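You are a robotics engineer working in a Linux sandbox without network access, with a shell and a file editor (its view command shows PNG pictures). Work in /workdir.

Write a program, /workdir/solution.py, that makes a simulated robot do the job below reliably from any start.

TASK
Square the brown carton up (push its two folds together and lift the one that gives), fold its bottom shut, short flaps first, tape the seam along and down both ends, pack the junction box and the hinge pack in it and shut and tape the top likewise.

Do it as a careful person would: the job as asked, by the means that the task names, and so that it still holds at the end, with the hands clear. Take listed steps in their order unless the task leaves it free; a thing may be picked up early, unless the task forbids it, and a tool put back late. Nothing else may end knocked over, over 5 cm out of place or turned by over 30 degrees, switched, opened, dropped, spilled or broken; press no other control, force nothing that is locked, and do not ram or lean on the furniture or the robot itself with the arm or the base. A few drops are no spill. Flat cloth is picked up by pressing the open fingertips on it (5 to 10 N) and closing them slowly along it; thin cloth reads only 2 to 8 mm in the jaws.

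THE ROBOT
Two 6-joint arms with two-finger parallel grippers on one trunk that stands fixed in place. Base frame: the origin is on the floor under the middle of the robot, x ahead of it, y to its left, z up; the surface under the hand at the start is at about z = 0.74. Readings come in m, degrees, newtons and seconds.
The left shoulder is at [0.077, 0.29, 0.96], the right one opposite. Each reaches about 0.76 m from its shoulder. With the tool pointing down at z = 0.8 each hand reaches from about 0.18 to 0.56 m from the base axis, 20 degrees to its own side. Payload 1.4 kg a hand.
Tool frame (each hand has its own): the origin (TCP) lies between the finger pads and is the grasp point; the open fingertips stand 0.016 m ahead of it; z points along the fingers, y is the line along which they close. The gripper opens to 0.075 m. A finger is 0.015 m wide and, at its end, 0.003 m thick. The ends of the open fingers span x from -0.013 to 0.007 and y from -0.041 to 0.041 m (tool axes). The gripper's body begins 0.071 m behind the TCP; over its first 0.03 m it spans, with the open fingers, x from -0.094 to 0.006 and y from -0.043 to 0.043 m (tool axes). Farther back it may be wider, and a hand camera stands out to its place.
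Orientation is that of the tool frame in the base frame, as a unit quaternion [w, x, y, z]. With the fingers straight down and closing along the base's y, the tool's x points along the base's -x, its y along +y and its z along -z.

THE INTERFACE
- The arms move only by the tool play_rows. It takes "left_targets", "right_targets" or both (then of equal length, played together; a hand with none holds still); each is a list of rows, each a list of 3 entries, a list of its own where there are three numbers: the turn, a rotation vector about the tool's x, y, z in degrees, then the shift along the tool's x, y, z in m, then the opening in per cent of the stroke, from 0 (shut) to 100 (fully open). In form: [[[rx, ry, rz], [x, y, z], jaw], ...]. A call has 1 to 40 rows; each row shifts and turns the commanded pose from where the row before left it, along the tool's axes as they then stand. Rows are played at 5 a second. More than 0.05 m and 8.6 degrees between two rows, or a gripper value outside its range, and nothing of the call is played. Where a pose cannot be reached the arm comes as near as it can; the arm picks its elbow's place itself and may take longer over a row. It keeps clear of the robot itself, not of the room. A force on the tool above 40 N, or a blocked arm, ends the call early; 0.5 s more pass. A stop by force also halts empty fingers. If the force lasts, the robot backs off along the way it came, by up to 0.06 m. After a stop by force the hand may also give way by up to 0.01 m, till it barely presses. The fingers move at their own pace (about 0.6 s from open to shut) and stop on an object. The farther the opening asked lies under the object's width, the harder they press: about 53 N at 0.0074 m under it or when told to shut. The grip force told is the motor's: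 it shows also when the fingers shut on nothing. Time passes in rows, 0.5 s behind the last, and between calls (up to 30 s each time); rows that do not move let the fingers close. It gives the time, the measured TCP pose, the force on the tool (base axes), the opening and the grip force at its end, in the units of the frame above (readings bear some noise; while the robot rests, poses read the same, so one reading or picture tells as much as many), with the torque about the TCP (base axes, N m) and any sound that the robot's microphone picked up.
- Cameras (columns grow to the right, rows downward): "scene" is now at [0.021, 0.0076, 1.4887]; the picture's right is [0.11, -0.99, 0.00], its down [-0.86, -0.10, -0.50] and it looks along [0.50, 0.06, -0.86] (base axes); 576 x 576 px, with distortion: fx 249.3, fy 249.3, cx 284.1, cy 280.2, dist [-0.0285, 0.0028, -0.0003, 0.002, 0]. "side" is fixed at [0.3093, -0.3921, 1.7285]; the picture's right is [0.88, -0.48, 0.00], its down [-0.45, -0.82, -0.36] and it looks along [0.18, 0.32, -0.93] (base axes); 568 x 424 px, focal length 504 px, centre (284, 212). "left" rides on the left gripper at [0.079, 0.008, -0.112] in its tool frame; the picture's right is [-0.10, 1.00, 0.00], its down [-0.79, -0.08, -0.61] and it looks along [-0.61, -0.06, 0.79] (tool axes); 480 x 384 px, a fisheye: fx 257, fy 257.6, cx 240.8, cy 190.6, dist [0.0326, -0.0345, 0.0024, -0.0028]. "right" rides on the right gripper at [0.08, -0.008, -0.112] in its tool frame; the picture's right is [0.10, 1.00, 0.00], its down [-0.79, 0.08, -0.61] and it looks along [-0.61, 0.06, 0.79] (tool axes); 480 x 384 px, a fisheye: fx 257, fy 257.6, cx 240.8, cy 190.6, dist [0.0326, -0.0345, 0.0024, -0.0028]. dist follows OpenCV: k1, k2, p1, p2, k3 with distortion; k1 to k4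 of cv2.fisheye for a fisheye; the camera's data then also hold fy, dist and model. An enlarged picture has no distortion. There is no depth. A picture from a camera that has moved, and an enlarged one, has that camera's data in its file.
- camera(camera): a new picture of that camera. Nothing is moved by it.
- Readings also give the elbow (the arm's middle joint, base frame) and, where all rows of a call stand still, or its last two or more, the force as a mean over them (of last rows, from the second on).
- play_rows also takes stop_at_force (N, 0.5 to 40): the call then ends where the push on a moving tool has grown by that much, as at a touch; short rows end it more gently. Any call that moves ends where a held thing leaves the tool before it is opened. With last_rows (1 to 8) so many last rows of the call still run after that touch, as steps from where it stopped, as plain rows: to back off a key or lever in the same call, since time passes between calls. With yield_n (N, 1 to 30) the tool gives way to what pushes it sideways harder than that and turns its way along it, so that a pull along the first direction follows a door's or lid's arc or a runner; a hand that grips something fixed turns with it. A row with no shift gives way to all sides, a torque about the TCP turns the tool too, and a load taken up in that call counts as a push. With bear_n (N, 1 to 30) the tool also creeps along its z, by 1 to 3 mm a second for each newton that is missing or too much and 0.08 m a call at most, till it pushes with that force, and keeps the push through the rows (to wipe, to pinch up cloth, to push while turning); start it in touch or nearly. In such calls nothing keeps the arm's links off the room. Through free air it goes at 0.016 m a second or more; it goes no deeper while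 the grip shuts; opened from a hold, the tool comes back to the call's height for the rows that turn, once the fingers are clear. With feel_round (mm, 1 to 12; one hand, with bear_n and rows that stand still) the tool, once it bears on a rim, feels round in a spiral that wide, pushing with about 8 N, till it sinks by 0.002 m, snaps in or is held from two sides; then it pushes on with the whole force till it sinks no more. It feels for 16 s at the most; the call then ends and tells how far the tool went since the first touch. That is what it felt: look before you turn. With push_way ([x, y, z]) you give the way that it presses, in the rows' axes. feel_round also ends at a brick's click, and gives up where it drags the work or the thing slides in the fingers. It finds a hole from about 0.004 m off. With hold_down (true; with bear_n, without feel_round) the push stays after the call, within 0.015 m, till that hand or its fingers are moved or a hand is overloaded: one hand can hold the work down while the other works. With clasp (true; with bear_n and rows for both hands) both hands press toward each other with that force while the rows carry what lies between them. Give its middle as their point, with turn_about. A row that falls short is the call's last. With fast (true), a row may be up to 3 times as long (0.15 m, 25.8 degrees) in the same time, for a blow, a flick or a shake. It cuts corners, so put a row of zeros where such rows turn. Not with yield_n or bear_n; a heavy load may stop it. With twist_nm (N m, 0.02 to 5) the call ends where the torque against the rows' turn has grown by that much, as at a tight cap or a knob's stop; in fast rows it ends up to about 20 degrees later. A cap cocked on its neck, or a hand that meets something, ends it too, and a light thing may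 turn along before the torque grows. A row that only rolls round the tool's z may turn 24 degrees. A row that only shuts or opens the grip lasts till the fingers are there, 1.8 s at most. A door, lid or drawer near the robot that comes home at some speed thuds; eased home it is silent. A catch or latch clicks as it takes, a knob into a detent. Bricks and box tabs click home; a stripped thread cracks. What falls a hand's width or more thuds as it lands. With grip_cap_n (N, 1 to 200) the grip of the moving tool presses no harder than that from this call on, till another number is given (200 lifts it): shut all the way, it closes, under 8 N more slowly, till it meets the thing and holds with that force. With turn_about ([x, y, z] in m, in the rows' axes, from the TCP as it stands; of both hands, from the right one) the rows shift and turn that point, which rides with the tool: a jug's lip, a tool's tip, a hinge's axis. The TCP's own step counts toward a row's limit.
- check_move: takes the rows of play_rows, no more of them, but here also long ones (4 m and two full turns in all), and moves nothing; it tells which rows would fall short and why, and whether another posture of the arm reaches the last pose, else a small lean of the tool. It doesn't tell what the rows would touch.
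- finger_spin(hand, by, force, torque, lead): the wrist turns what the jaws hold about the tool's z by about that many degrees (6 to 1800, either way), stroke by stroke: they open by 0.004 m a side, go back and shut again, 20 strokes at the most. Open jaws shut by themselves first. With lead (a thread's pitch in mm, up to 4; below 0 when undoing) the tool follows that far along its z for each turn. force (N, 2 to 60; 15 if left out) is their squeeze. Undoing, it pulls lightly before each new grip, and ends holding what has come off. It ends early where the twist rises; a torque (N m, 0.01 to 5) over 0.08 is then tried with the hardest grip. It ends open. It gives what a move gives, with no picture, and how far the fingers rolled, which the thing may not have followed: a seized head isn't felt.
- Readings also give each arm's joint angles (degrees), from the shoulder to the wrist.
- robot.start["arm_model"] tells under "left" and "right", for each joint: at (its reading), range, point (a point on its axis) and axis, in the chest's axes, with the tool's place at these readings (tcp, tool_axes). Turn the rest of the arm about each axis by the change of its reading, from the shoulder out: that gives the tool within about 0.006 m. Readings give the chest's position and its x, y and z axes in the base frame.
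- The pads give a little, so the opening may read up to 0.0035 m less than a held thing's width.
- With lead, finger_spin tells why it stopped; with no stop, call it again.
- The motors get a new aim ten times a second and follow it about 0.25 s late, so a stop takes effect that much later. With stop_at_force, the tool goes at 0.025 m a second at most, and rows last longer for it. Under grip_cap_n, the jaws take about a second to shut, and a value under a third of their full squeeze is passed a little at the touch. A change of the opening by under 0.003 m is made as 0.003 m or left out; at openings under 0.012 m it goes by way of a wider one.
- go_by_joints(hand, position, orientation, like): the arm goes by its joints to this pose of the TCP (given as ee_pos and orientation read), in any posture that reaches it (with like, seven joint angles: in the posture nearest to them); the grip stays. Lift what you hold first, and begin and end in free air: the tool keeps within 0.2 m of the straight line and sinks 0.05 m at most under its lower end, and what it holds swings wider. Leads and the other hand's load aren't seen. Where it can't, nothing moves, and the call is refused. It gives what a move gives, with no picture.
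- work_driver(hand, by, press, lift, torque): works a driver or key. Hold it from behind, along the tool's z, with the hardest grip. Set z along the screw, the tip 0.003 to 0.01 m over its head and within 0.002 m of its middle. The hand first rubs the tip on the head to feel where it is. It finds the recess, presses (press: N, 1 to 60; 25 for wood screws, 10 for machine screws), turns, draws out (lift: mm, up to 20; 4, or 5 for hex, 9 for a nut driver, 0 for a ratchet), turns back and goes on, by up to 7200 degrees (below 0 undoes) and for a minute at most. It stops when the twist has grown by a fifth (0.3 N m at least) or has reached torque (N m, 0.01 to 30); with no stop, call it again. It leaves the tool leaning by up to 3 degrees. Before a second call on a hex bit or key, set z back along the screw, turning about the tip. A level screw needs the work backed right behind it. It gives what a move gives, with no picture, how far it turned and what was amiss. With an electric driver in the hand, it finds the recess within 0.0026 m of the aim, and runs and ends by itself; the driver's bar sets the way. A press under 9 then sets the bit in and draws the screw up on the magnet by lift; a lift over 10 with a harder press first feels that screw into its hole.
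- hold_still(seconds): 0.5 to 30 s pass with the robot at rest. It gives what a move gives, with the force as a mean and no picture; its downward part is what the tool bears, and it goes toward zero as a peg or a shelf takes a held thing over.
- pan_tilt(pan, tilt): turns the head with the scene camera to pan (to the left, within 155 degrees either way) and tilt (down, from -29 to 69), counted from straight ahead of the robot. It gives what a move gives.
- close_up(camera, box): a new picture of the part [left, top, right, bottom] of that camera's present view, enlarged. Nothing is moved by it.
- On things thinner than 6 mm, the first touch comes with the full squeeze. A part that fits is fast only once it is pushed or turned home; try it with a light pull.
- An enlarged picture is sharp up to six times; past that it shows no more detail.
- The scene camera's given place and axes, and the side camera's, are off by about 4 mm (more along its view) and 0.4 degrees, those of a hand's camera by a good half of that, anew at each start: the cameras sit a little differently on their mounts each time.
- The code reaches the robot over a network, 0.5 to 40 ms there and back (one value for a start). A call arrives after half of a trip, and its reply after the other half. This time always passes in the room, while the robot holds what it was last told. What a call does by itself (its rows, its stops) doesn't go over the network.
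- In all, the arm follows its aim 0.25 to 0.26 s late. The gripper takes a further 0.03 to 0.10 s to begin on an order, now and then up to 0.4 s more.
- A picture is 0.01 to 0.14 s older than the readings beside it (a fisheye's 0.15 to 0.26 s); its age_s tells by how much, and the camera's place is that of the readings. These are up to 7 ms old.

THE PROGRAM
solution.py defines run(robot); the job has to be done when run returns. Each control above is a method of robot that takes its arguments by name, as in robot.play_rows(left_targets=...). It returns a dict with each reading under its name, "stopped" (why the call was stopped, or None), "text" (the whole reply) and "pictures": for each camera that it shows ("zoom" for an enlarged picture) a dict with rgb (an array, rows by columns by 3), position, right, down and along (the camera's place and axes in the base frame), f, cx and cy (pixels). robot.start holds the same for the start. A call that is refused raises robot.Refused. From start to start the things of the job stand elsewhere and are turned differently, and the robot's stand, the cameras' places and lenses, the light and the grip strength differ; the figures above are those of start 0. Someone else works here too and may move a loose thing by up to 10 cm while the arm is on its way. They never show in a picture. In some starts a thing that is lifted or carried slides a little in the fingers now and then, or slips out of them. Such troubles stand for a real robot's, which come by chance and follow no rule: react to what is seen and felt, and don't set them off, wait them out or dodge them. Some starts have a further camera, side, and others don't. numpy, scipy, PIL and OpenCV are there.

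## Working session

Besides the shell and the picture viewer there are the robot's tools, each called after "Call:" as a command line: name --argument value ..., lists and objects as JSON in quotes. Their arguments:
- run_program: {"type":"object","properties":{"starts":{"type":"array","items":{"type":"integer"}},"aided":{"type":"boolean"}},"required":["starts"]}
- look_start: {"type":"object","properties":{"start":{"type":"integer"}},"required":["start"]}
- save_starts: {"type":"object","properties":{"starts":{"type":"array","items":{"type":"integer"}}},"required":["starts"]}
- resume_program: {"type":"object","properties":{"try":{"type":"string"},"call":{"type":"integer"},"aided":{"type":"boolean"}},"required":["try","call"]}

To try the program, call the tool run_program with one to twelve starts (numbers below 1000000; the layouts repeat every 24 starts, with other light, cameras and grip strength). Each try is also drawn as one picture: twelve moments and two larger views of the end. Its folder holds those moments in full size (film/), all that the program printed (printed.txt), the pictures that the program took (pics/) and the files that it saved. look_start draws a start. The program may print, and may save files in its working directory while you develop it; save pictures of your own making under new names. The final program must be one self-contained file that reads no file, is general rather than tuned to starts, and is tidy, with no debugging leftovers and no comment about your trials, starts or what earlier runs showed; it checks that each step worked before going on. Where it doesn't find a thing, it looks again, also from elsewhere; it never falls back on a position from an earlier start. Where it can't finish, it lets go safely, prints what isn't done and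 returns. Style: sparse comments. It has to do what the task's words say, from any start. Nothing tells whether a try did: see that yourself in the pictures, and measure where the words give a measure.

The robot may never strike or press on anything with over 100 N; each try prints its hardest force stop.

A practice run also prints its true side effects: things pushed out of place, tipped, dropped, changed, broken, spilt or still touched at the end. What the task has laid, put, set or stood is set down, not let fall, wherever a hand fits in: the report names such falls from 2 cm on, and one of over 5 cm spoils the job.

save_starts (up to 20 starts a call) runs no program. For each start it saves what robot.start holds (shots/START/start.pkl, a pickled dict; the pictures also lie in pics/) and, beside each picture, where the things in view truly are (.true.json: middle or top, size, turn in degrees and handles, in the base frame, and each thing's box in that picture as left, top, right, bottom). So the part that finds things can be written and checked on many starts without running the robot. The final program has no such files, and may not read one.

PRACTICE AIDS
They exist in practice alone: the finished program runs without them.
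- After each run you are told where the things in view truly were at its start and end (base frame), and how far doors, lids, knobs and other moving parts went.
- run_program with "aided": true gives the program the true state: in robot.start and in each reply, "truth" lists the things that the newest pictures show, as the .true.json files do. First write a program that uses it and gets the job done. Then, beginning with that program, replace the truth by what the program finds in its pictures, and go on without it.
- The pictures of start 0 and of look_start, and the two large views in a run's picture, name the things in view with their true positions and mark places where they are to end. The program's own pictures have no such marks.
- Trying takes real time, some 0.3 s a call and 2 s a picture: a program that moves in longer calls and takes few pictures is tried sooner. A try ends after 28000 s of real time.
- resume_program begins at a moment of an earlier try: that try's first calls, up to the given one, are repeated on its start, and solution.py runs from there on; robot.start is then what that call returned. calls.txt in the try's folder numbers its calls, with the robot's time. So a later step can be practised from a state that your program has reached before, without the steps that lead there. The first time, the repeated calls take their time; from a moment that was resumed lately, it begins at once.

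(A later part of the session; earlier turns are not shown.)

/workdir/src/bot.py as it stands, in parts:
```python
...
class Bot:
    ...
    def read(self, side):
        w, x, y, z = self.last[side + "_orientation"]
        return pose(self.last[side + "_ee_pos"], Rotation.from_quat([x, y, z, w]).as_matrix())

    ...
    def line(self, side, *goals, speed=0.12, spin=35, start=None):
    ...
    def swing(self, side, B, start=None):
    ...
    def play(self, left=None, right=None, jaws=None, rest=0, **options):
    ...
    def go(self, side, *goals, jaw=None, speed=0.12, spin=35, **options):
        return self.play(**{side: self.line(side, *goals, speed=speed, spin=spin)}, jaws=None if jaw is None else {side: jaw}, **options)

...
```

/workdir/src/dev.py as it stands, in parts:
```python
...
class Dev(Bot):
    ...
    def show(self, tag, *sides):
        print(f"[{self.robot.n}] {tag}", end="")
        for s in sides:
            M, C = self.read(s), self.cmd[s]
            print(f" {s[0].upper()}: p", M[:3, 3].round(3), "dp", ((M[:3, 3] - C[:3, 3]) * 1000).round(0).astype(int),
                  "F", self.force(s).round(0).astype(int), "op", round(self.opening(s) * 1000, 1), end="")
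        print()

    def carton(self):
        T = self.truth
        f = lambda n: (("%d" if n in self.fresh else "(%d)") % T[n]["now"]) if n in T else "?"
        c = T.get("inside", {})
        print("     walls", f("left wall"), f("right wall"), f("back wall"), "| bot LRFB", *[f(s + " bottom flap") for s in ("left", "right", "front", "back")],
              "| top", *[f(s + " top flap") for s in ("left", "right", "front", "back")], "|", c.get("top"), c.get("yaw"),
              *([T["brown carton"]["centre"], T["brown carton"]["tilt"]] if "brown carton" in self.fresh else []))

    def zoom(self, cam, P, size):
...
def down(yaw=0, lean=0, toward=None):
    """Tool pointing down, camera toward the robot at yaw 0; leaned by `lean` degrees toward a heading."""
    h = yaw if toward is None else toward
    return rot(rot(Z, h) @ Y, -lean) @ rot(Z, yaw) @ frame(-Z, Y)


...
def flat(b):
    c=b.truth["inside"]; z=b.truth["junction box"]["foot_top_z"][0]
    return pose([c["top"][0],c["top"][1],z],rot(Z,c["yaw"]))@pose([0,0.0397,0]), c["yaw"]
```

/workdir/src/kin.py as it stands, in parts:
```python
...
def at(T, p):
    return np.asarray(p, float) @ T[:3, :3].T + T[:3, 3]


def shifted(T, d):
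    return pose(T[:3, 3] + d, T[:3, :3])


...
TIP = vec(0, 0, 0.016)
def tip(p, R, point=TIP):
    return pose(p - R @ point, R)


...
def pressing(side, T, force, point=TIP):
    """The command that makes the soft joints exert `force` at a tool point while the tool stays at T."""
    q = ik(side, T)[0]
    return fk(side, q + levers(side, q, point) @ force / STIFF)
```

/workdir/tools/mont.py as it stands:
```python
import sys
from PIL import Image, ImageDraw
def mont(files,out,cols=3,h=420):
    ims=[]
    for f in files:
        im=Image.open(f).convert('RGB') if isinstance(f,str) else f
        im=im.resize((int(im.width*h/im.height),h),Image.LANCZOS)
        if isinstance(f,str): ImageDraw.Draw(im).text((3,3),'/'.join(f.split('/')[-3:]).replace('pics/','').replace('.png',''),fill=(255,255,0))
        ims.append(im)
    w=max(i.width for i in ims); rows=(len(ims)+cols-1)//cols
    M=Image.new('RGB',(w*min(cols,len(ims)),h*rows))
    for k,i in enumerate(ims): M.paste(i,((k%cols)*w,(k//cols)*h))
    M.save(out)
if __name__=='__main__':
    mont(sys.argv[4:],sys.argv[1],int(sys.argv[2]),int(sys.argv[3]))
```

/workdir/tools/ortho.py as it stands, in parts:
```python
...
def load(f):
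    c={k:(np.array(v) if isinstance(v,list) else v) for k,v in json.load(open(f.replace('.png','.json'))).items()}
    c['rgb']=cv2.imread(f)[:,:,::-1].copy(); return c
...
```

```bash
cd /workdir && cat src/dev.py && cat tools/mk.py && cat tools/last.sh && cat exp/e5.py && ls runs runs/013* exp v
```

```text
import pickle, time, os, json
np.set_printoptions(precision=4, suppress=True, linewidth=200)


def project(cam, P):
    d = np.asarray(P, float) - cam["position"]
    x, y, z = d @ cam["right"], d @ cam["down"], d @ cam["along"]
    if cam.get("model") == "fisheye":
        r = np.hypot(x, y) + 1e-12
        t = np.arctan2(r, z)
        k = cam["dist"]
        s = t * (1 + k[0] * t ** 2 + k[1] * t ** 4 + k[2] * t ** 6 + k[3] * t ** 8) / r
        x, y = x * s, y * s
    else:
        x, y = x / z, y / z
        if cam.get("model") == "radial":
            k1, k2, p1, p2, k3 = cam["dist"]
            r = x * x + y * y
            s = 1 + k1 * r + k2 * r * r + k3 * r ** 3
            x, y = x * s + 2 * p1 * x * y + p2 * (r + 2 * x * x), y * s + p1 * (r + 2 * y * y) + 2 * p2 * x * y
    return np.stack([cam["cx"] + cam["f"] * x, cam["cy"] + cam.get("fy", cam["f"]) * y], -1)


class Counter:
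    def __init__(self, robot, n):
        self._r, self.n, self.start, self.Refused = robot, n, robot.start, robot.Refused

    def __getattr__(self, name):
        f = getattr(self._r, name)
        def call(**k):
            self.n += 1
            return f(**k)
        return call


class Dev(Bot):
    def __init__(self, robot):
        st = globals().get("RESUME")
        Bot.__init__(self, Counter(robot, st["n"] if st else 0))
        self.log, self.truth, self.cams = [], {}, {}
        if st:
            self.cmd = {s: np.array(v) for s, v in st["cmd"].items()}
            self.jaw = st["jaw"]
            self.truth = st["truth"]
        self.note(robot.start)

    def note(self, r):
        self.fresh = set()
        for t in r.get("truth", []) or []:
            n = t["name"].replace("brown carton ", "")
            self.truth[n] = t
            self.fresh.add(n)

    def after(self):
        self.note(self.last)
        self.log.append(dict(n=self.robot.n, cmd={s: T.tolist() for s, T in self.cmd.items()}, jaw=dict(self.jaw), truth=dict(self.truth), fresh=list(self.fresh),
                             r={k: v for k, v in self.last.items() if k not in ("pictures", "truth")}))
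        pickle.dump(self.log, open("log.pkl", "wb"))
        extra = [l for l in self.last["text"].split("\n") if not re.match(r"(left|right)[_ ](ee_pos|orientation|force|mean force|torque|opening|finger_force|joint|elbow)|chest|head|clock|stopped in", l)]
        if extra:
            print("   >>", self.robot.n, extra)

    def show(self, tag, *sides):
        print(f"[{self.robot.n}] {tag}", end="")
        for s in sides:
            M, C = self.read(s), self.cmd[s]
            print(f" {s[0].upper()}: p", M[:3, 3].round(3), "dp", ((M[:3, 3] - C[:3, 3]) * 1000).round(0).astype(int),
                  "F", self.force(s).round(0).astype(int), "op", round(self.opening(s) * 1000, 1), end="")
        print()

    def carton(self):
        T = self.truth
        f = lambda n: (("%d" if n in self.fresh else "(%d)") % T[n]["now"]) if n in T else "?"
        c = T.get("inside", {})
        print("     walls", f("left wall"), f("right wall"), f("back wall"), "| bot LRFB", *[f(s + " bottom flap") for s in ("left", "right", "front", "back")],
              "| top", *[f(s + " top flap") for s in ("left", "right", "front", "back")], "|", c.get("top"), c.get("yaw"),
              *([T["brown carton"]["centre"], T["brown carton"]["tilt"]] if "brown carton" in self.fresh else []))

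    def zoom(self, cam, P, size):
        if cam not in self.cams or cam in SIDES:
            self.cams[cam] = {k: v for k, v in self.robot.camera(camera=cam)["pictures"][cam].items()}
        c = self.cams[cam]
        u = project(c, P)
        h = size / 2 * c["f"] / ((np.asarray(P) - c["position"]) @ c["along"])
        H, W = c["rgb"].shape[:2]
        box = [max(0, u[0] - h), max(0, u[1] - h), min(W, u[0] + h), min(H, u[1] + h)]
        try:
            r = self.robot.close_up(camera=cam, box=[int(round(v)) for v in box])
        except self.robot.Refused as e:
            print("zoom refused", e); return
        self.note(r)
        r["pictures"]["zoom"]["rgb"]
        return r["pictures"]["zoom"]

    def head(self, P):
        d = np.asarray(P) - vec(0, 0, 1.5)
        self.last = self.robot.pan_tilt(pan=float(np.degrees(np.arctan2(d[1], d[0]))), tilt=float(min(68, np.degrees(np.arctan2(-d[2], np.hypot(*d[:2]))))))
        self.cams.pop("scene", None)
        self.after()


def down(yaw=0, lean=0, toward=None):
    """Tool pointing down, camera toward the robot at yaw 0; leaned by `lean` degrees toward a heading."""
    h = yaw if toward is None else toward
    return rot(rot(Z, h) @ Y, -lean) @ rot(Z, yaw) @ frame(-Z, Y)


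def quiet(fn):
    """Sends the prints to out.txt."""
    def run(robot):
        import contextlib, traceback
        with open("out.txt", "w") as f, contextlib.redirect_stdout(f):
            try:
                fn(robot)
            except Exception:
                traceback.print_exc(file=f)
    return run


def flat(b):
    c=b.truth["inside"]; z=b.truth["junction box"]["foot_top_z"][0]
    return pose([c["top"][0],c["top"][1],z],rot(Z,c["yaw"]))@pose([0,0.0397,0]), c["yaw"]
#!/usr/bin/env python3
"""mk.py exp.py [run_dir call]: builds solution.py for an experiment"""
import sys,pickle,glob
src=''.join(open(f'/workdir/src/{n}.py').read() for n in ('kin','bot','dev'))
if len(sys.argv)>2:
    d=glob.glob(f'/workdir/runs/{sys.argv[2]}*')[0]
    log=pickle.load(open(glob.glob(d+'/**/log.pkl',recursive=True)[0],'rb')); n=int(sys.argv[3])
    e=[l for l in log if l['n']<=n][-1]
    src+='\nRESUME='+repr(dict(n=n,cmd=e['cmd'],jaw=e['jaw'],truth=e['truth']))+'\n'
open('/workdir/solution.py','w').write(src+open(sys.argv[1]).read()+'\nrun=quiet(run)\n')
#!/bin/bash
# last.sh [cols] [height]: prints the newest try's output and makes v/a.png of its zooms
d=$(ls -d /workdir/runs/* | tail -1); echo $d; cut -c1-260 $d/out.txt
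ls $d/pics/*zoom.png >/dev/null 2>&1 && python3 /workdir/tools/mont.py /workdir/v/a.png ${1:-4} ${2:-360} $d/pics/*zoom.png

def run(robot):
    b=Dev(robot)
    C,yaw=flat(b); U,V=C[:3,0],C[:3,1]
    RL=down(yaw+90,35,yaw); RR=down(yaw+180,30,yaw+180)
    L=lambda u,h,R=RL: tip(at(C,[u,0,h]),R)
    Rr=lambda u,h,R=RR: tip(at(C,[u,0,h]),R)
    b.play(left=b.swing("left",L(-0.125,0.1)),right=b.swing("right",Rr(0.265,0.1)),jaws={"left":0,"right":30})
    b.play(left=b.line("left",L(-0.125,-0.02),speed=0.06),right=b.line("right",Rr(0.265,-0.015),speed=0.06),rest=2); b.show("table","left","right")
    b.play(left=b.line("left",L(-0.09,-0.02),speed=0.04),right=b.line("right",Rr(0.23,-0.01),speed=0.04),rest=2); b.show("touch","left","right"); b.carton()
    A,B=b.read("left"),b.read("right")
    for F,h in ((8,0),(12,0.015),(16,0.03),(20,0.03),(24,0.03),(28,0.03),(32,0.03),(36,0.03)):
        if not b.play(left=b.line("left",pressing("left",A,U*F-Z*5),speed=0.05),right=b.line("right",pressing("right",shifted(B,Z*h),-U*F+Z*F*h/0.34),speed=0.05),rest=4): break
        b.show(f"F{F}","left","right"); b.carton()
        if F==16: b.zoom("left",at(C,[-0.1,0,0]),0.1)
        if b.truth["left wall"]["now"]>5: break
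    b.zoom("scene",at(C,[0.07,0,0]),0.5)
exp:
e1.py
e2.py
e3.py
e4.py
e5.py

runs:
003_start0
004_start0
005_start0
006_start2
007_start0
008_start0
009_start0
010_start0
011_start0
012_start19
013_start19

runs/013_start19:
calls.txt
film
film.png
log.pkl
out.txt
pics
printed.txt
solution.py

v:
a.png
b.png
lay0.png
lay1.png
```

View /workdir/start0/pics/000_scene.png

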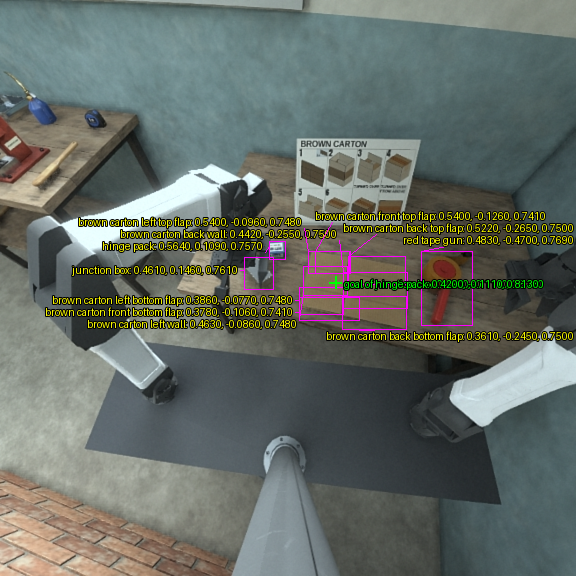

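View /workdir/runs/013_start19/film.png

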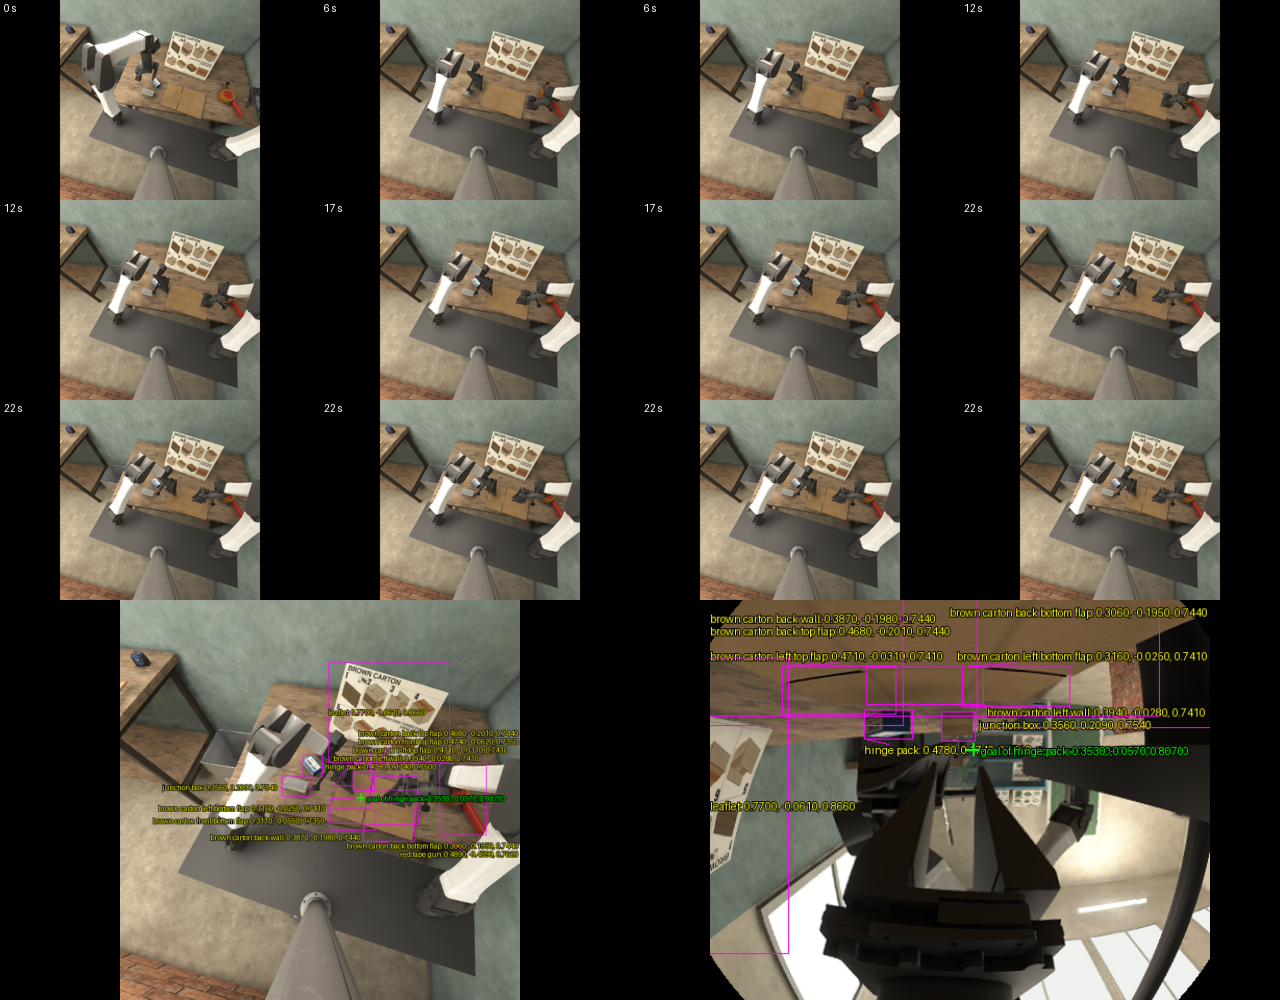

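```bash
cd /workdir && cat runs/013_start19/out.txt | cut -c1-250; python3 -c "
import json
for t in json.load(open('shots/19/pics/000_scene.true.json')): print(t)
" 2>&1 | cut -c1-600; ls shots/19/pics
```

```text
[2] table L: p [0.415 0.106 0.752] dp [ 4 -5 26] F [-3  2  9] op 0.0 R: p [ 0.377 -0.298  0.75 ] dp [ 2 -4 18] F [-4 -2 15] op 22.0
[3] touch L: p [0.415 0.08  0.745] dp [ 8  3 19] F [-2  4  7] op 0.0 R: p [ 0.378 -0.292  0.75 ] dp [  0 -33  14] F [ -3 -11  18] op 22.0
     walls 2 2 178 | bot LRFB 0 0 0 0 | top 0 0 0 0 | [0.359, -0.021, 0.806] -95.0 [0.398, -0.024, 0.735] 0
[4] F8 L: p [0.416 0.077 0.746] dp [10 18  3] F [0 7 4] op 0.0 R: p [ 0.379 -0.276  0.754] dp [ -1 -18  -3] F [-1 -4  1] op 22.4
     walls 2 2 178 | bot LRFB 0 0 0 0 | top 0 0 0 0 | [0.362, -0.02, 0.806] -97.0 [0.401, -0.025, 0.735] 0
[5] F12 L: p [0.406 0.048 0.754] dp [3 3 4] F [-1  3  2] op 0.0 R: p [ 0.376 -0.243  0.77 ] dp [-5 -3 -7] F [ 0 -2 -1] op 22.4
     walls 2 2 178 | bot LRFB 0 0 0 0 | top 0 0 0 0 | [0.353, -0.058, 0.81] -92.0 [0.392, -0.057, 0.738] 2
[6] F16 L: p [0.4   0.036 0.762] dp [0 5 3] F [-3  1  1] op 0.0 R: p [ 0.376 -0.227  0.788] dp [ -6  -4 -11] F [ 0  0 -2] op 22.4
     walls 2 2 178 | bot LRFB 0 0 0 0 | top 0 0 0 0 | [0.353, -0.057, 0.807] -92.0 [0.392, -0.058, 0.735] 0
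[9] F20 L: p [0.397 0.023 0.77 ] dp [1 5 2] F [-3  1  1] op 0.0 R: p [ 0.376 -0.211  0.796] dp [ -6  -4 -10] F [ 1  0 -2] op 22.4
     walls 2 2 178 | bot LRFB 0 0 0 0 | top 0 0 0 0 | [0.353, -0.057, 0.807] -92.0 [0.392, -0.058, 0.735] 0
[10] F24 L: p [0.391 0.011 0.778] dp [0 6 0] F [-2  1  1] op 0.0 R: p [ 0.374 -0.194  0.803] dp [ -6  -3 -10] F [ 1 -1 -2] op 22.4
     walls 2 2 178 | bot LRFB 0 0 0 0 | top 0 0 0 0 | [0.353, -0.057, 0.807] -92.0 [0.392, -0.058, 0.735] 0
[11] F28 L: p [ 0.386 -0.002  0.787] dp [ 0  5 -1] F [-2  1  1] op 0.0 R: p [ 0.374 -0.18   0.812] dp [ -5  -5 -10] F [ 0  0 -2] op 22.4
     walls 2 2 178 | bot LRFB 0 0 0 0 | top 0 0 0 0 | [0.353, -0.057, 0.807] -92.0 [0.392, -0.058, 0.735] 0
[12] F32 L: p [ 0.379 -0.014  0.795] dp [-1  4 -2] F [-2  1  0] op 0.0 R: p [ 0.372 -0.165  0.821] dp [ -5  -5 -10] F [ 0  0 -2] op 22.4
     walls 2 2 178 | bot LRFB 0 0 0 0 | top 0 0 0 0 | [0.353, -0.057, 0.807] -92.0 [0.392, -0.058, 0.735] 0
[13] F36 L: p [ 0.372 -0.024  0.804] dp [-1  5 -3] F [-2  1  0] op 0.0 R: p [ 0.369 -0.152  0.83 ] dp [ -6  -5 -12] F [ 0  0 -2] op 22.4
     walls 2 2 178 | bot LRFB 0 0 0 0 | top 0 0 0 0 | [0.353, -0.057, 0.807] -92.0 [0.392, -0.058, 0.735] 0
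time_s
things
000_left.json
000_left.png
000_left.true.json
000_right.json
000_right.png
000_right.true.json
000_scene.json
000_scene.png
000_scene.true.json
000_side.json
000_side.png
000_side.true.json
```

```bash
cd /workdir && cat > exp/e6.py <<'EOF'

def run(robot):
    b=Dev(robot)
    for ll,rl in ((38,5),(48,5),(30,5),(38,35)):
        C,yaw=flat(b); U,V=C[:3,0],C[:3,1]
        print("== variant",ll,rl)
        RL=down(yaw+90,ll,yaw); RR=down(yaw+90,rl,yaw+180)
        L=lambda u,h,R=RL: tip(at(C,[u,0,h]),R)
        Rr=lambda u,h,R=RR: tip(at(C,[u,0,h]),R)
        b.play(left=b.swing("left",L(-0.12,0.06)),right=b.swing("right",Rr(0.27,0.06)),jaws={"left":0,"right":0})
        b.play(left=b.line("left",L(-0.12,-0.02),speed=0.06),right=b.line("right",Rr(0.27,-0.012),speed=0.06),rest=2); b.show("table","left","right")
        A=b.read("left")
        b.play(left=b.line("left",pressing("left",A,-Z*16),speed=0.05),rest=2)
        b.play(right=b.line("right",Rr(0.2,-0.006),speed=0.04),rest=2); b.show("touch","left","right"); b.carton()
        B=b.read("right")
        for F in (8,12,16,20,24,28,32):
            if not b.play(left=b.line("left",pressing("left",A,U*F*0.8-Z*16),speed=0.05),right=b.line("right",pressing("right",B,-U*F+Z*F*0.1),speed=0.05),rest=4): break
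            b.show(f"F{F}","left","right"); b.carton()
            if F==12: b.zoom("left",at(b.read("left"),TIP),0.06)
            if b.truth["left wall"]["now"]>5: break
        if b.truth["left wall"]["now"]>5: break
        b.play(left=b.line("left",pressing("left",A,-Z*5)),right=b.line("right",shifted(B,U*0.01)),rest=2)
        b.play(left=b.line("left",shifted(A,Z*0.06-U*0.01)),right=b.line("right",shifted(B,U*0.01+Z*0.06)),rest=2)
    b.zoom("scene",at(C,[0.07,0,0]),0.5)
EOF
python3 tools/mk.py exp/e6.py
```

```text
(no output)
```

Call:
run_program --starts '[19]' --aided true

```text
start 19: the program ran to its end; ended at 100 s after 60 calls; force stops 0; side effects: none; picture: runs/014_start19/film.png
truly, at the start (base frame, m): brown carton middle [0.398, -0.022, 0.735], turned -95.0 degrees; junction box middle [0.356, 0.209, 0.754], turned -91.0 degrees; brown carton inside top [0.359, -0.019, 0.806], turned -95.0 degrees; hinge pack middle [0.478, 0.175, 0.75], turned 53.0 degrees; red tape gun middle [0.489, -0.459, 0.762], turned 30.0 degrees; brown carton left bottom flap middle [0.323, 0.014, 0.741], turned to 0.0 degrees (shut 90.0, open 0.0); brown carton left wall middle [0.401, 0.008, 0.741], turned to 2.0 degrees (shut 90.0, open 0.0); brown carton front bottom flap middle [0.317, -0.016, 0.735], turned to 0.0 degrees (shut 90.0, open 0.0); brown carton left top flap middle [0.478, 0.002, 0.741], turned to 0.0 degrees (shut 90.0, open 0.0); brown carton front top flap middle [0.479, -0.029, 0.735], turned to 0.0 degrees (shut 90.0, open 0.0); brown carton right wall middle [0.385, -0.192, 0.737], turned to 2.0 degrees (shut 90.0, open 0.0); brown carton right bottom flap middle [0.308, -0.186, 0.737], turned to -0.0 degrees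 (shut 90.0, open 0.0); brown carton right top flap middle [0.462, -0.198, 0.737], turned to -0.0 degrees (shut 90.0, open 0.0); brown carton back wall middle [0.387, -0.162, 0.744], turned to 178.0 degrees (shut 90.0, open 0.0); brown carton back bottom flap middle [0.306, -0.155, 0.744], turned to 0.0 degrees (shut 90.0, open 0.0); brown carton back top flap middle [0.468, -0.168, 0.744], turned to 0.0 degrees (shut 90.0, open 0.0)
truly, at the end (base frame, m): brown carton middle [0.466, 0.237, 0.735], turned -103.0 degrees; junction box middle [0.407, 0.409, 0.754], turned -104.0 degrees; brown carton inside top [0.427, 0.246, 0.806], turned -103.0 degrees; hinge pack middle [0.57, 0.363, 0.75], turned 73.0 degrees; brown carton left wall middle [0.473, 0.266, 0.741], turned to 2.0 degrees (shut 90.0, open 0.0); brown carton right wall middle [0.427, 0.071, 0.737], turned to 2.0 degrees (shut 90.0, open 0.0); brown carton left top flap middle [0.548, 0.248, 0.741], turned to -0.4 degrees (shut 90.0, open 0.0); brown carton back wall middle [0.434, 0.1, 0.744], turned to 178.0 degrees (shut 90.0, open 0.0); brown carton right top flap middle [0.503, 0.053, 0.737], turned to 0.2 degrees (shut 90.0, open 0.0); brown carton left bottom flap middle [0.397, 0.284, 0.741], turned to -0.0 degrees (shut 90.0, open 0.0); brown carton right bottom flap middle [0.352, 0.089, 0.737], turned to 0.5 degrees (shut 90.0, open 0.0); brown carton front top flap middle [0.545, 0.218, 0.735], turned to 0.0 degrees (shut 90.0, open 0.0); brown carton back top flap middle [0.513, 0.082, 0.743], turned to 0.2 degrees (shut 90.0, open 0.0); brown carton back bottom flap middle [0.355, 0.119, 0.744], turned to -0.1 degrees (shut 90.0, open 0.0); brown carton front bottom flap middle [0.387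, 0.255, 0.735], turned to 0.4 degrees (shut 90.0, open 0.0); leaflet middle [0.77, -0.061, 0.866], turned -100.0 degrees
truly, parts that move: brown carton left bottom flap turns from 90 (shut) to 0 (open) degrees: 0 at the start, -0.1 to 0.1 on the way, -0 at the end; brown carton left wall turns from 90 (shut) to 0 (open) degrees: 2 at the start, 2 to 3.1 on the way, 2 at the end; brown carton front bottom flap turns from 90 (shut) to 0 (open) degrees: 0 at the start, 0 to 0.5 on the way, 0.4 at the end; brown carton left top flap turns from 90 (shut) to 0 (open) degrees: 0 at the start, -0.4 to 0.3 on the way, -0.4 at the end; brown carton front top flap turns from 90 (shut) to 0 (open) degrees: 0 at the start, 0 to 0.1 on the way, 0 at the end; brown carton right wall turns from 90 (shut) to 0 (open) degrees: 2 at the start, 2 to 3.1 on the way, 2 at the end; brown carton right bottom flap turns from 90 (shut) to 0 (open) degrees: -0 at the start, -0 to 0.5 on the way, 0.5 at the end; brown carton right top flap turns from 90 (shut) to 0 (open) degrees: -0 at the start, -0 to 0.2 on the way, 0.2 at the end
```

```bash
cd /workdir && tools/last.sh 3 400
```

```text
/workdir/runs/014_start19
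== variant 38 5
[2] table L: p [0.413 0.102 0.753] dp [ 3 -5 27] F [-5  3 10] op 0.0 R: p [ 0.378 -0.296  0.748] dp [ 3 -3 11] F [ 0 -2  7] op 0.0
[4] touch L: p [0.413 0.106 0.75 ] dp [ 16 -28  50] F [-2  0 18] op 0.0 R: p [ 0.38  -0.234  0.748] dp [  0 -11   5] F [-3 -3  2] op 0.0
     walls 2 2 178 | bot LRFB 0 0 0 0 | top 0 0 0 0 | [0.362, 0.009, 0.807] -95.0 [0.401, 0.005, 0.735] 0
[5] F8 L: p [0.412 0.103 0.751] dp [18 -8 42] F [-1  5 16] op 0.0 R: p [ 0.384 -0.205  0.751] dp [-7 -9 -4] F [-1 -2  0] op 0.0
     walls 2 2 178 | bot LRFB 0 0 0 0 | top 0 0 0 0 | [0.364, 0.038, 0.807] -95.0 [0.404, 0.034, 0.735] 0
[6] F12 L: p [0.412 0.1   0.75 ] dp [19  1 36] F [-1  7 14] op 0.0 R: p [ 0.384 -0.204  0.752] dp [-11 -26  -9] F [-3 -5 -1] op 0.0
     walls 2 2 178 | bot LRFB 0 0 0 0 | top 0 0 0 0 | [0.364, 0.038, 0.807] -95.0 [0.404, 0.034, 0.735] 0
[9] F16 L: p [0.411 0.096 0.751] dp [20  8 32] F [ 0  8 13] op 0.0 R: p [ 0.384 -0.203  0.752] dp [-14 -43 -16] F [-2 -8 -1] op 0.0
     walls 2 2 178 | bot LRFB 0 0 0 0 | top 0 0 0 0 | [0.364, 0.038, 0.806] -95.0 [0.404, 0.035, 0.735] 0
[10] F20 L: p [0.41  0.086 0.752] dp [21  9 27] F [ 0  7 10] op 0.0 R: p [ 0.384 -0.2    0.752] dp [-17 -59 -23] F [ -3 -12  -2] op 0.0
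     walls 2 2 178 | bot LRFB 0 0 0 0 | top 0 0 0 0 | [0.365, 0.039, 0.807] -95.0 [0.404, 0.036, 0.735] 0
[11] F24 L: p [0.405 0.073 0.755] dp [19  6 24] F [0 7 9] op 0.0 R: p [ 0.384 -0.175  0.757] dp [-19 -51 -27] F [ -2 -10  -2] op 0.0
     walls 2 2 178 | bot LRFB 0 0 0 0 | top 0 0 0 0 | [0.367, 0.068, 0.808] -96.0 [0.406, 0.063, 0.736] 1
[12] F28 L: p [0.402 0.062 0.759] dp [18  5 23] F [1 6 8] op 0.0 R: p [ 0.388 -0.154  0.765] dp [-15 -47 -29] F [-3 -9 -3] op 0.0
     walls 2 2 178 | bot LRFB 0 0 0 0 | top 0 0 0 0 | [0.37, 0.091, 0.81] -95.0 [0.409, 0.085, 0.738] 2
[13] F32 L: p [0.4   0.057 0.761] dp [20 11 18] F [1 8 7] op 0.0 R: p [ 0.388 -0.145  0.768] dp [-15 -54 -37] F [ -2 -10  -3] op 0.0
     walls 2 2 178 | bot LRFB 0 0 0 0 | top 0 0 0 0 | [0.37, 0.101, 0.811] -95.0 [0.409, 0.094, 0.739] 2
== variant 48 5
[17] table L: p [0.426 0.236 0.757] dp [ 0  0 33] F [-6  2 12] op 0.0 R: p [ 0.387 -0.166  0.748] dp [ 4 -1 11] F [ 1 -1  8] op 0.0
[19] touch L: p [0.425 0.241 0.753] dp [  0 -23  55] F [-3  0 17] op 0.0 R: p [ 0.387 -0.129  0.748] dp [ -3 -34   5] F [-3 -9  4] op 0.0
     walls 2 2 178 | bot LRFB 0 0 0 0 | top 0 0 0 0 | [0.373, 0.109, 0.807] -97.0 [0.412, 0.105, 0.735] 0
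[20] F8 L: p [0.425 0.239 0.753] dp [ 8 -2 47] F [-1  5 17] op 0.0 R: p [ 0.387 -0.128  0.75 ] dp [-18 -45 -10] F [-1 -7  0] op 0.0
     walls 2 2 178 | bot LRFB 0 0 0 0 | top 0 0 0 0 | [0.373, 0.11, 0.807] -97.0 [0.412, 0.105, 0.735] 0
[21] F12 L: p [0.428 0.236 0.752] dp [16  6 41] F [ 0  8 16] op 0.0 R: p [ 0.385 -0.117  0.75 ] dp [-27 -57 -18] F [ -4 -10  -1] op 0.0
     walls 2 2 178 | bot LRFB 0 0 0 0 | top 0 0 0 0 | [0.386, 0.123, 0.807] -101.0 [0.425, 0.115, 0.735] 0
[24] F16 L: p [0.428 0.232 0.753] dp [20 13 38] F [-1  9 14] op 0.0 R: p [ 0.386 -0.111  0.751] dp [-33 -74 -27] F [ -4 -12  -1] op 0.0
     walls 2 2 177 | bot LRFB 0 0 0 0 | top 0 0 0 0 | [0.39, 0.128, 0.807] -102.0 [0.429, 0.12, 0.735] 0
[25] F20 L: p [0.428 0.231 0.754] dp [24 22 33] F [-1 11 14] op 0.0 R: p [ 0.386 -0.109  0.751] dp [-37 -94 -39] F [ -4 -16  -1] op 0.0
     walls 2 2 177 | bot LRFB 0 0 0 0 | top 0 0 0 0 | [0.39, 0.128, 0.807] -102.0 [0.429, 0.12, 0.735] 0
[26] F24 L: p [0.433 0.21  0.751] dp [32 12 26] F [-1  5 12] op 0.0 R: p [ 0.396 -0.045  0.764] dp [-31 -52 -41] F [-2 -8 -2] op 0.0
     walls 2 2 178 | bot LRFB 0 0 0 0 | top 0 0 0 0 | [0.417, 0.197, 0.81] -106.0 [0.455, 0.184, 0.738] 2
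[27] F28 L: p [0.416 0.192 0.757] dp [19  3 27] F [1 5 8] op 0.0 R: p [ 0.408 -0.018  0.774] dp [-20 -45 -45] F [-2 -8 -4] op 0.0
     walls 2 2 178 | bot LRFB 0 0 0 0 | top 0 0 0 0 | [0.42, 0.228, 0.812] -103.0 [0.459, 0.215, 0.741] 3
[28] F32 L: p [0.415 0.191 0.758] dp [23 12 21] F [1 8 8] op 0.0 R: p [ 0.409 -0.016  0.775] dp [-20 -63 -61] F [ -2 -10  -4] op 0.0
     walls 2 2 178 | bot LRFB 0 0 0 0 | top 0 0 0 0 | [0.42, 0.228, 0.812] -103.0 [0.459, 0.215, 0.741] 3
== variant 30 5
[32] table L: p [0.49  0.343 0.754] dp [ 3 -2 28] F [-5 -1  6] op 0.0 R: p [ 0.402 -0.043  0.75 ] dp [ 5  1 13] F [0 0 5] op 0.0
[34] touch L: p [0.489 0.348 0.75 ] dp [ -2 -14  53] F [-1  0 15] op 0.0 R: p [ 0.41  -0.005  0.75 ] dp [ -2 -29   7] F [-5 -9  3] op 0.0
     walls 2 2 178 | bot LRFB 0 0 0 0 | top 0 0 0 0 | [0.42, 0.232, 0.807] -103.0 [0.458, 0.223, 0.735] 0
[35] F8 L: p [0.489 0.343 0.75 ] dp [11 16 46] F [-2  5 13] op 0.0 R: p [ 0.411 -0.004  0.751] dp [-20 -52 -19] F [-4 -9  0] op 0.0
     walls 2 2 178 | bot LRFB 0 0 0 0 | top 0 0 0 0 | [0.42, 0.233, 0.807] -103.0 [0.458, 0.224, 0.735] 0
[36] F12 L: p [0.484 0.337 0.746] dp [12 26 38] F [-1  8 14] op 0.0 R: p [0.414 0.005 0.752] dp [-27 -70 -32] F [ -4 -11  -1] op 0.0
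     walls 2 2 178 | bot LRFB 0 0 0 0 | top 0 0 0 0 | [0.425, 0.24, 0.807] -104.0 [0.463, 0.231, 0.735] 0
[39] F16 L: p [0.483 0.336 0.747] dp [18 40 34] F [-2  9 12] op 0.0 R: p [0.414 0.006 0.752] dp [-34 -96 -49] F [ -5 -14   0] op 0.0
     walls 2 2 178 | bot LRFB 0 0 0 0 | top 0 0 0 0 | [0.425, 0.24, 0.807] -104.0 [0.463, 0.231, 0.735] 0
[40] F20 L: p [0.483 0.335 0.746] dp [25 54 28] F [ 4 14 14] op 0.0 R: p [0.415 0.007 0.753] dp [ -38 -119  -68] F [ -6 -19   0] op 0.0
     walls 2 2 178 | bot LRFB 0 0 0 0 | top 0 0 0 0 | [0.425, 0.241, 0.807] -104.0 [0.463, 0.231, 0.735] 0
   >> 41 ['stops so far: 1']
!! stopped stopped in row 8 (right hand): the arm was blocked; the commanded pose is now the measured one
   >> 42 ['stops so far: 1']
!! limit left -1.4 [ 14.  74. -59.  89.  27.  30.]
   >> 43 ['stops so far: 1']
== variant 38 35
!! limit left -9.6 [ 17.  77. -59.  93.  32.  36.]
   >> 44 ['stops so far: 1']
!! limit left -9.1 [ 17.  85. -59.  85.  32.  36.]
   >> 45 ['stops so far: 1']
[45] table L: p [0.486 0.352 0.748] dp [11 -2 21] F [0 1 6] op 0.0 R: p [ 0.405 -0.033  0.75 ] dp [ 4  6 16] F [-2 -2  7] op 0.0
   >> 46 ['stops so far: 1']
   >> 47 ['stops so far: 1']
[47] touch L: p [0.491 0.358 0.742] dp [  1 -16  57] F [-2  1 16] op 0.0 R: p [ 0.417 -0.     0.751] dp [  1 -30  11] F [ -6 -15  12] op 0.0
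     walls 2 2 178 | bot LRFB 0 0 0 0 | top 0 0 0 0 | [0.426, 0.244, 0.807] -104.0 [0.464, 0.235, 0.735] 0
   >> 48 ['stops so far: 1']
[48] F8 L: p [0.491 0.354 0.742] dp [14 12 49] F [-2  7 16] op 0.0 R: p [0.419 0.    0.754] dp [-15 -37 -29] F [-3 -8  0] op 0.0
     walls 2 2 178 | bot LRFB 0 0 0 0 | top 0 0 0 0 | [0.427, 0.245, 0.807] -104.0 [0.465, 0.236, 0.735] 0
   >> 49 ['stops so far: 1']
[49] F12 L: p [0.489 0.35  0.742] dp [18 23 45] F [-4  7 15] op 0.0 R: p [0.419 0.005 0.756] dp [-20 -49 -45] F [ -1 -10  -1] op 0.0
     walls 2 2 178 | bot LRFB 0 0 0 0 | top 0 0 0 0 | [0.428, 0.25, 0.807] -104.0 [0.467, 0.24, 0.735] 0
   >> 52 ['stops so far: 1']
[52] F16 L: p [0.49  0.35  0.743] dp [25 39 41] F [-6 10 16] op 0.0 R: p [0.42  0.007 0.757] dp [-23 -65 -64] F [ -3 -14  -1] op 0.0
     walls 2 2 177 | bot LRFB 0 0 0 0 | top 0 0 0 0 | [0.429, 0.25, 0.807] -104.0 [0.467, 0.24, 0.735] 0
   >> 53 ['stops so far: 1']
[53] F20 L: p [0.489 0.348 0.743] dp [29 51 35] F [ 0 15 15] op 0.0 R: p [0.421 0.008 0.758] dp [-25 -80 -83] F [ -4 -18  -1] op 0.0
     walls 2 2 177 | bot LRFB 0 0 0 0 | top 0 0 0 0 | [0.429, 0.25, 0.807] -104.0 [0.467, 0.24, 0.735] 0
   >> 54 ['stops so far: 1']
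[54] F24 L: p [0.488 0.347 0.742] dp [34 64 28] F [ 3 19 16] op 0.0 R: p [0.422 0.009 0.758] dp [ -24  -93 -103] F [ -4 -22  -1] op 0.0
     walls 2 2 177 | bot LRFB 0 0 0 0 | top 0 0 0 0 | [0.429, 0.251, 0.807] -104.0 [0.467, 0.241, 0.735] 0
!! limit left -0.2 [ 10.  89. -55.  88.  44.  33.]
   >> 55 ['stops so far: 1']
[55] F28 L: p [0.489 0.347 0.743] dp [35 77 27] F [ 0 21 16] op 0.0 R: p [0.422 0.01  0.759] dp [ -22 -106 -124] F [ -4 -26  -1] op 0.0
     walls 3 3 176 | bot LRFB 0 0 0 0 | top 0 0 0 0 | [0.429, 0.251, 0.806] -104.0 [0.468, 0.241, 0.735] 0
!! limit left -2.2 [  9.  89. -55.  90.  46.  33.]
   >> 56 ['stops so far: 2']
!! stopped stopped in row 7 (right hand): the arm was blocked (hand on something outside); the commanded pose is now the measured one
   >> 57 ['stops so far: 2']
!! limit left -4.1 [ 17.  76. -59.  92.  33.  36.]
   >> 58 ['stops so far: 2']
```

```bash
cd /workdir && python3 -c "
import json,glob
for s in range(24):
    T={}
    for f in glob.glob(f'shots/{s}/pics/*.true.json'):
        for t in json.load(open(f))['things']: T[t['name']]=t
    c=T.get('brown carton inside'); g=T.get('red tape gun',{}); l=T.get('leaflet',{})
    print(s,c['top'][:2],c['yaw'],'gun',g.get('centre',[0,0])[:2],g.get('yaw'),'leaf',l.get('centre',[0,0])[:2],l.get('yaw'),'jb',T.get('junction box',{}).get('centre',[0,0])[:2],'hp',T.get('hinge pack',{}).get('centre',[0,0])[:2])
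"
```

```text
0 [0.42, -0.111] -97.0 gun [0.483, -0.47] -24.0 leaf [0, 0] None jb [0.461, 0.146] hp [0.564, 0.109]
1 [0.581, -0.218] -9.0 gun [0, 0] None leaf [0, 0] None jb [0.5, 0.09] hp [0.625, 0.17]
2 [0.411, -0.108] -91.0 gun [0.415, -0.498] 11.0 leaf [0.757, -0.242] -103.0 jb [0.464, 0.092] hp [0.573, 0.054]
3 [0.482, -0.13] -80.0 gun [0.563, -0.5] -12.0 leaf [0, 0] None jb [0.492, 0.115] hp [0.594, 0.157]
4 [0.463, -0.096] -59.0 gun [0.558, -0.368] -9.0 leaf [0, 0] None jb [0.411, 0.196] hp [0.579, 0.193]
5 [0.412, -0.134] -101.0 gun [0.431, -0.527] -1.0 leaf [0, 0] None jb [0.484, 0.085] hp [0.627, 0.098]
6 [0.502, -0.206] -124.0 gun [0, 0] None leaf [0, 0] None jb [0.564, -0.003] hp [0.673, -0.049]
7 [0.445, -0.272] -92.0 gun [0, 0] None leaf [0, 0] None jb [0.453, -0.063] hp [0.606, -0.019]
8 [0.393, 0.088] -33.0 gun [0, 0] None leaf [0, 0] None jb [0.337, 0.323] hp [0.438, 0.363]
9 [0.461, -0.028] -104.0 gun [0.518, -0.466] 9.0 leaf [0, 0] None jb [0.472, 0.145] hp [0.566, 0.19]
10 [0.446, -0.019] -84.0 gun [0.555, -0.399] 6.0 leaf [0, 0] None jb [0.399, 0.188] hp [0.544, 0.283]
11 [0.32, -0.233] -115.0 gun [0.371, -0.604] -24.0 leaf [0.698, -0.28] -107.0 jb [0.441, 0.071] hp [0.548, 0.014]
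12 [0.506, -0.158] -120.0 gun [0.511, -0.5] 1.0 leaf [0, 0] None jb [0.508, 0.024] hp [0.652, 0.101]
13 [0.475, -0.187] -68.0 gun [0, 0] None leaf [0, 0] None jb [0.407, 0.082] hp [0.587, 0.084]
14 [0.45, -0.166] -112.0 gun [0.529, -0.509] 20.0 leaf [0.724, -0.052] -80.0 jb [0.371, 0.148] hp [0.494, 0.15]
15 [0.43, -0.146] -87.0 gun [0.449, -0.501] -13.0 leaf [0, 0] None jb [0.493, 0.123] hp [0.606, 0.137]
16 [0.482, -0.306] -68.0 gun [0, 0] None leaf [0, 0] None jb [0.544, -0.055] hp [0.698, -0.039]
17 [0.456, -0.15] -88.0 gun [0.497, -0.504] 24.0 leaf [0.714, -0.131] -85.0 jb [0.432, 0.146] hp [0.571, 0.169]
18 [0.311, -0.11] -71.0 gun [0.315, -0.486] 1.0 leaf [0.656, -0.202] -95.0 jb [0.33, 0.09] hp [0.479, 0.093]
19 [0.359, -0.019] -95.0 gun [0.489, -0.459] 30.0 leaf [0, 0] None jb [0.356, 0.209] hp [0.478, 0.175]
20 [0.514, -0.112] -121.0 gun [0.451, -0.544] -14.0 leaf [0, 0] None jb [0.504, 0.087] hp [0.679, 0.094]
21 [0.383, -0.056] -122.0 gun [0.444, -0.514] -24.0 leaf [0.67, -0.097] -93.0 jb [0.338, 0.137] hp [0.478, 0.152]
22 [0.399, -0.169] -38.0 gun [0.412, -0.466] 1.0 leaf [0, 0] None jb [0.473, 0.183] hp [0.608, 0.173]
23 [0.405, -0.176] -75.0 gun [0, 0] None leaf [0.762, -0.273] -96.0 jb [0.509, 0.003] hp [0.618, -0.035]
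```

View /workdir/v/lay0.png

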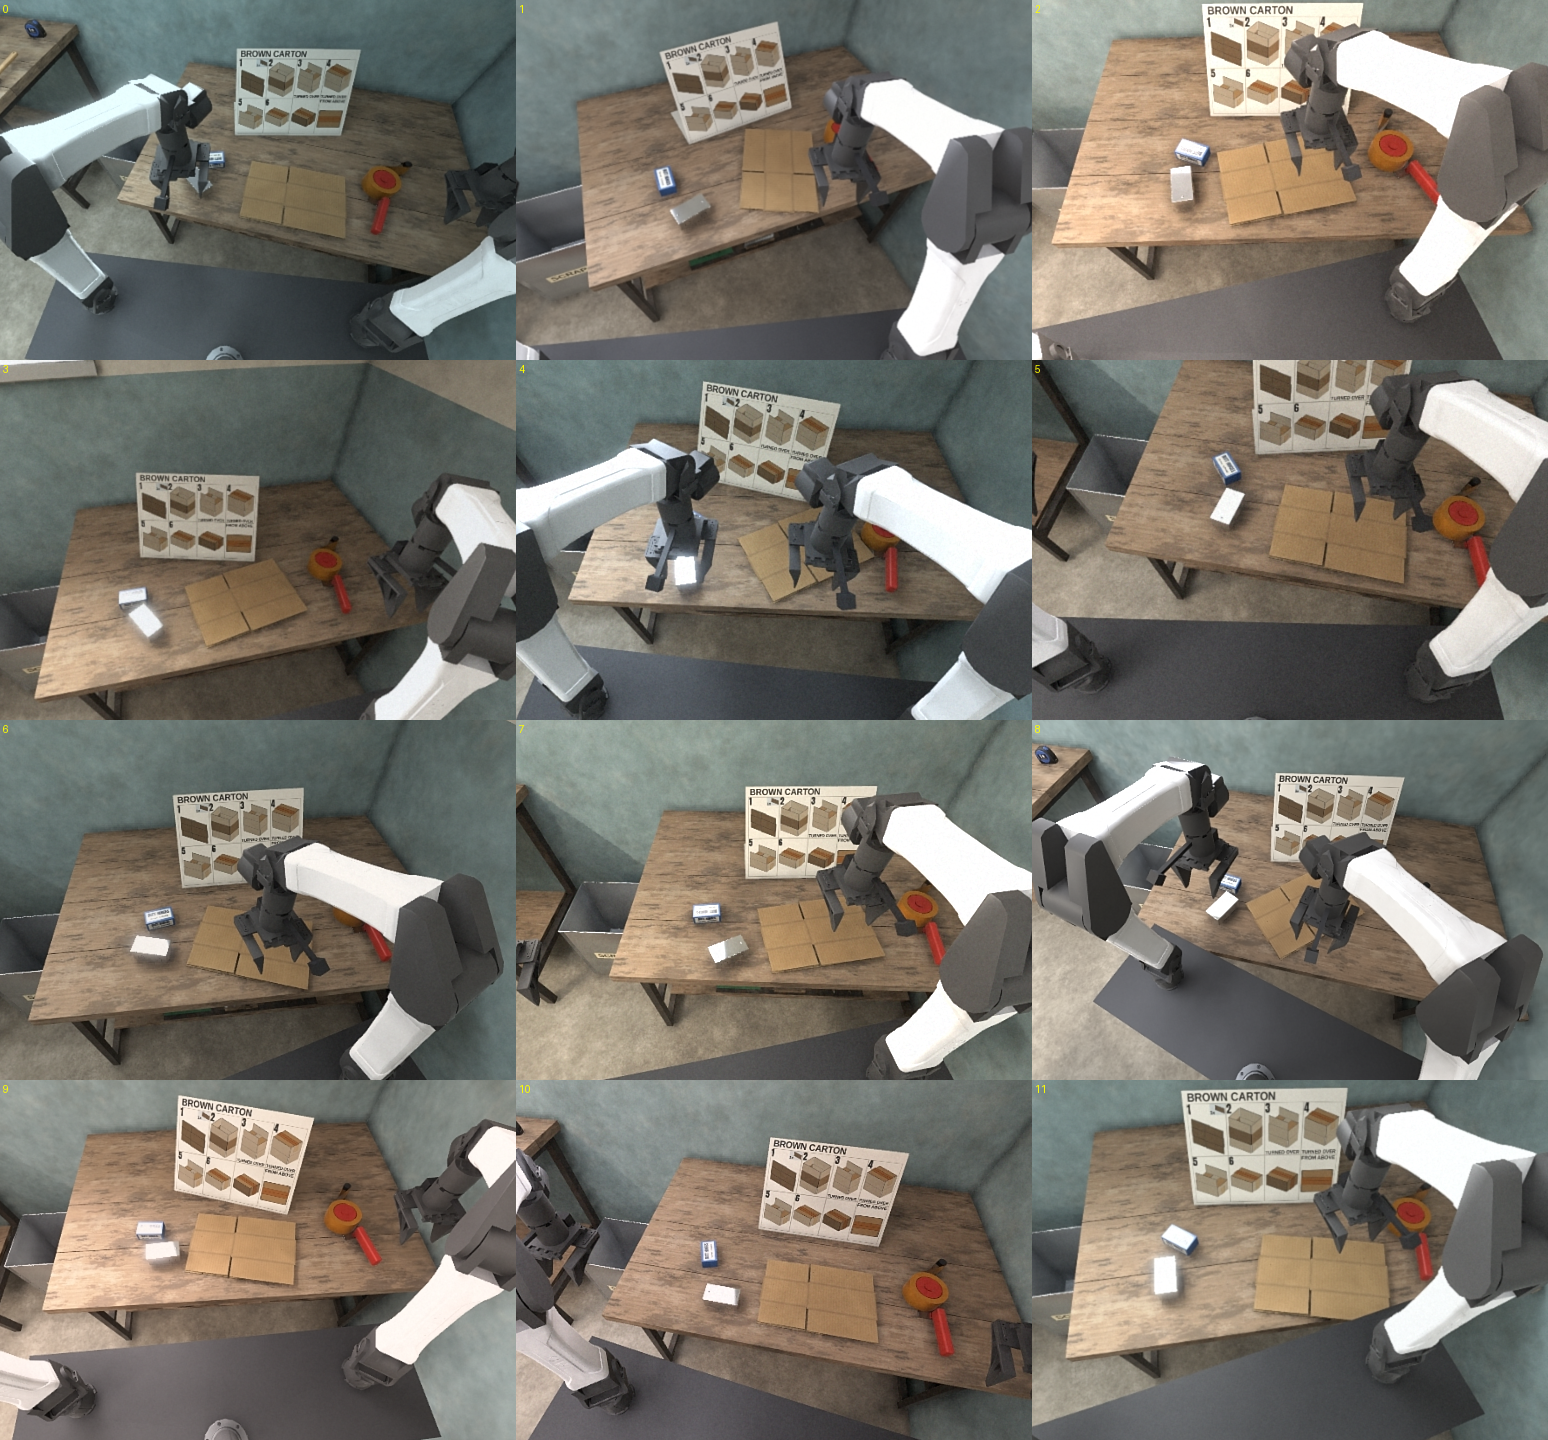

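```bash
cd /workdir && cat > exp/e7.py <<'EOF'

def run(robot):
    b=Dev(robot)
    C,yaw=flat(b); U,V=C[:3,0],C[:3,1]
    RL=down(yaw,28,yaw+90); RR=down(yaw+180,25,yaw+180)
    L=lambda u,v,h,R=RL: tip(at(C,[u,v,h]),R)
    Rr=lambda u,v,h,R=RR: tip(at(C,[u,v,h]),R)
    b.play(left=b.swing("left",L(0.125,-0.14,0.06)),right=b.swing("right",Rr(0.13,0.03,0.06)),jaws={"left":0,"right":0})
    b.play(left=b.line("left",L(0.125,-0.14,-0.01),speed=0.06),right=b.line("right",Rr(0.13,0.03,-0.01),speed=0.06),rest=2); b.show("table","left","right")
    b.go("right",pressing("right",b.read("right"),-Z*16),rest=2)
    b.go("left",L(0.125,-0.095,-0.005),speed=0.04,rest=2); b.show("touch","left","right"); b.carton()
    b.zoom("left",at(b.read("left"),TIP),0.12)
    for a in (10,20,30,45,60):
        r=0.052
        b.go("left",L(0.125,-0.0456-r*np.cos(np.radians(a)),0.005+r*np.sin(np.radians(a))),speed=0.04,rest=3); b.show(f"a{a}","left","right"); b.carton()
    b.zoom("left",at(b.read("left"),TIP),0.2)
    b.zoom("scene",at(C,[0.07,0,0]),0.5)
    b.go("left",L(0.125,-0.15,0.06),rest=3); b.carton()
    b.play(left=[b.cmd["left"]],rest=30); b.carton()
    b.zoom("scene",at(C,[0.07,0,0]),0.5)
EOF
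python3 tools/mk.py exp/e7.py
```

```text
(no output)
```

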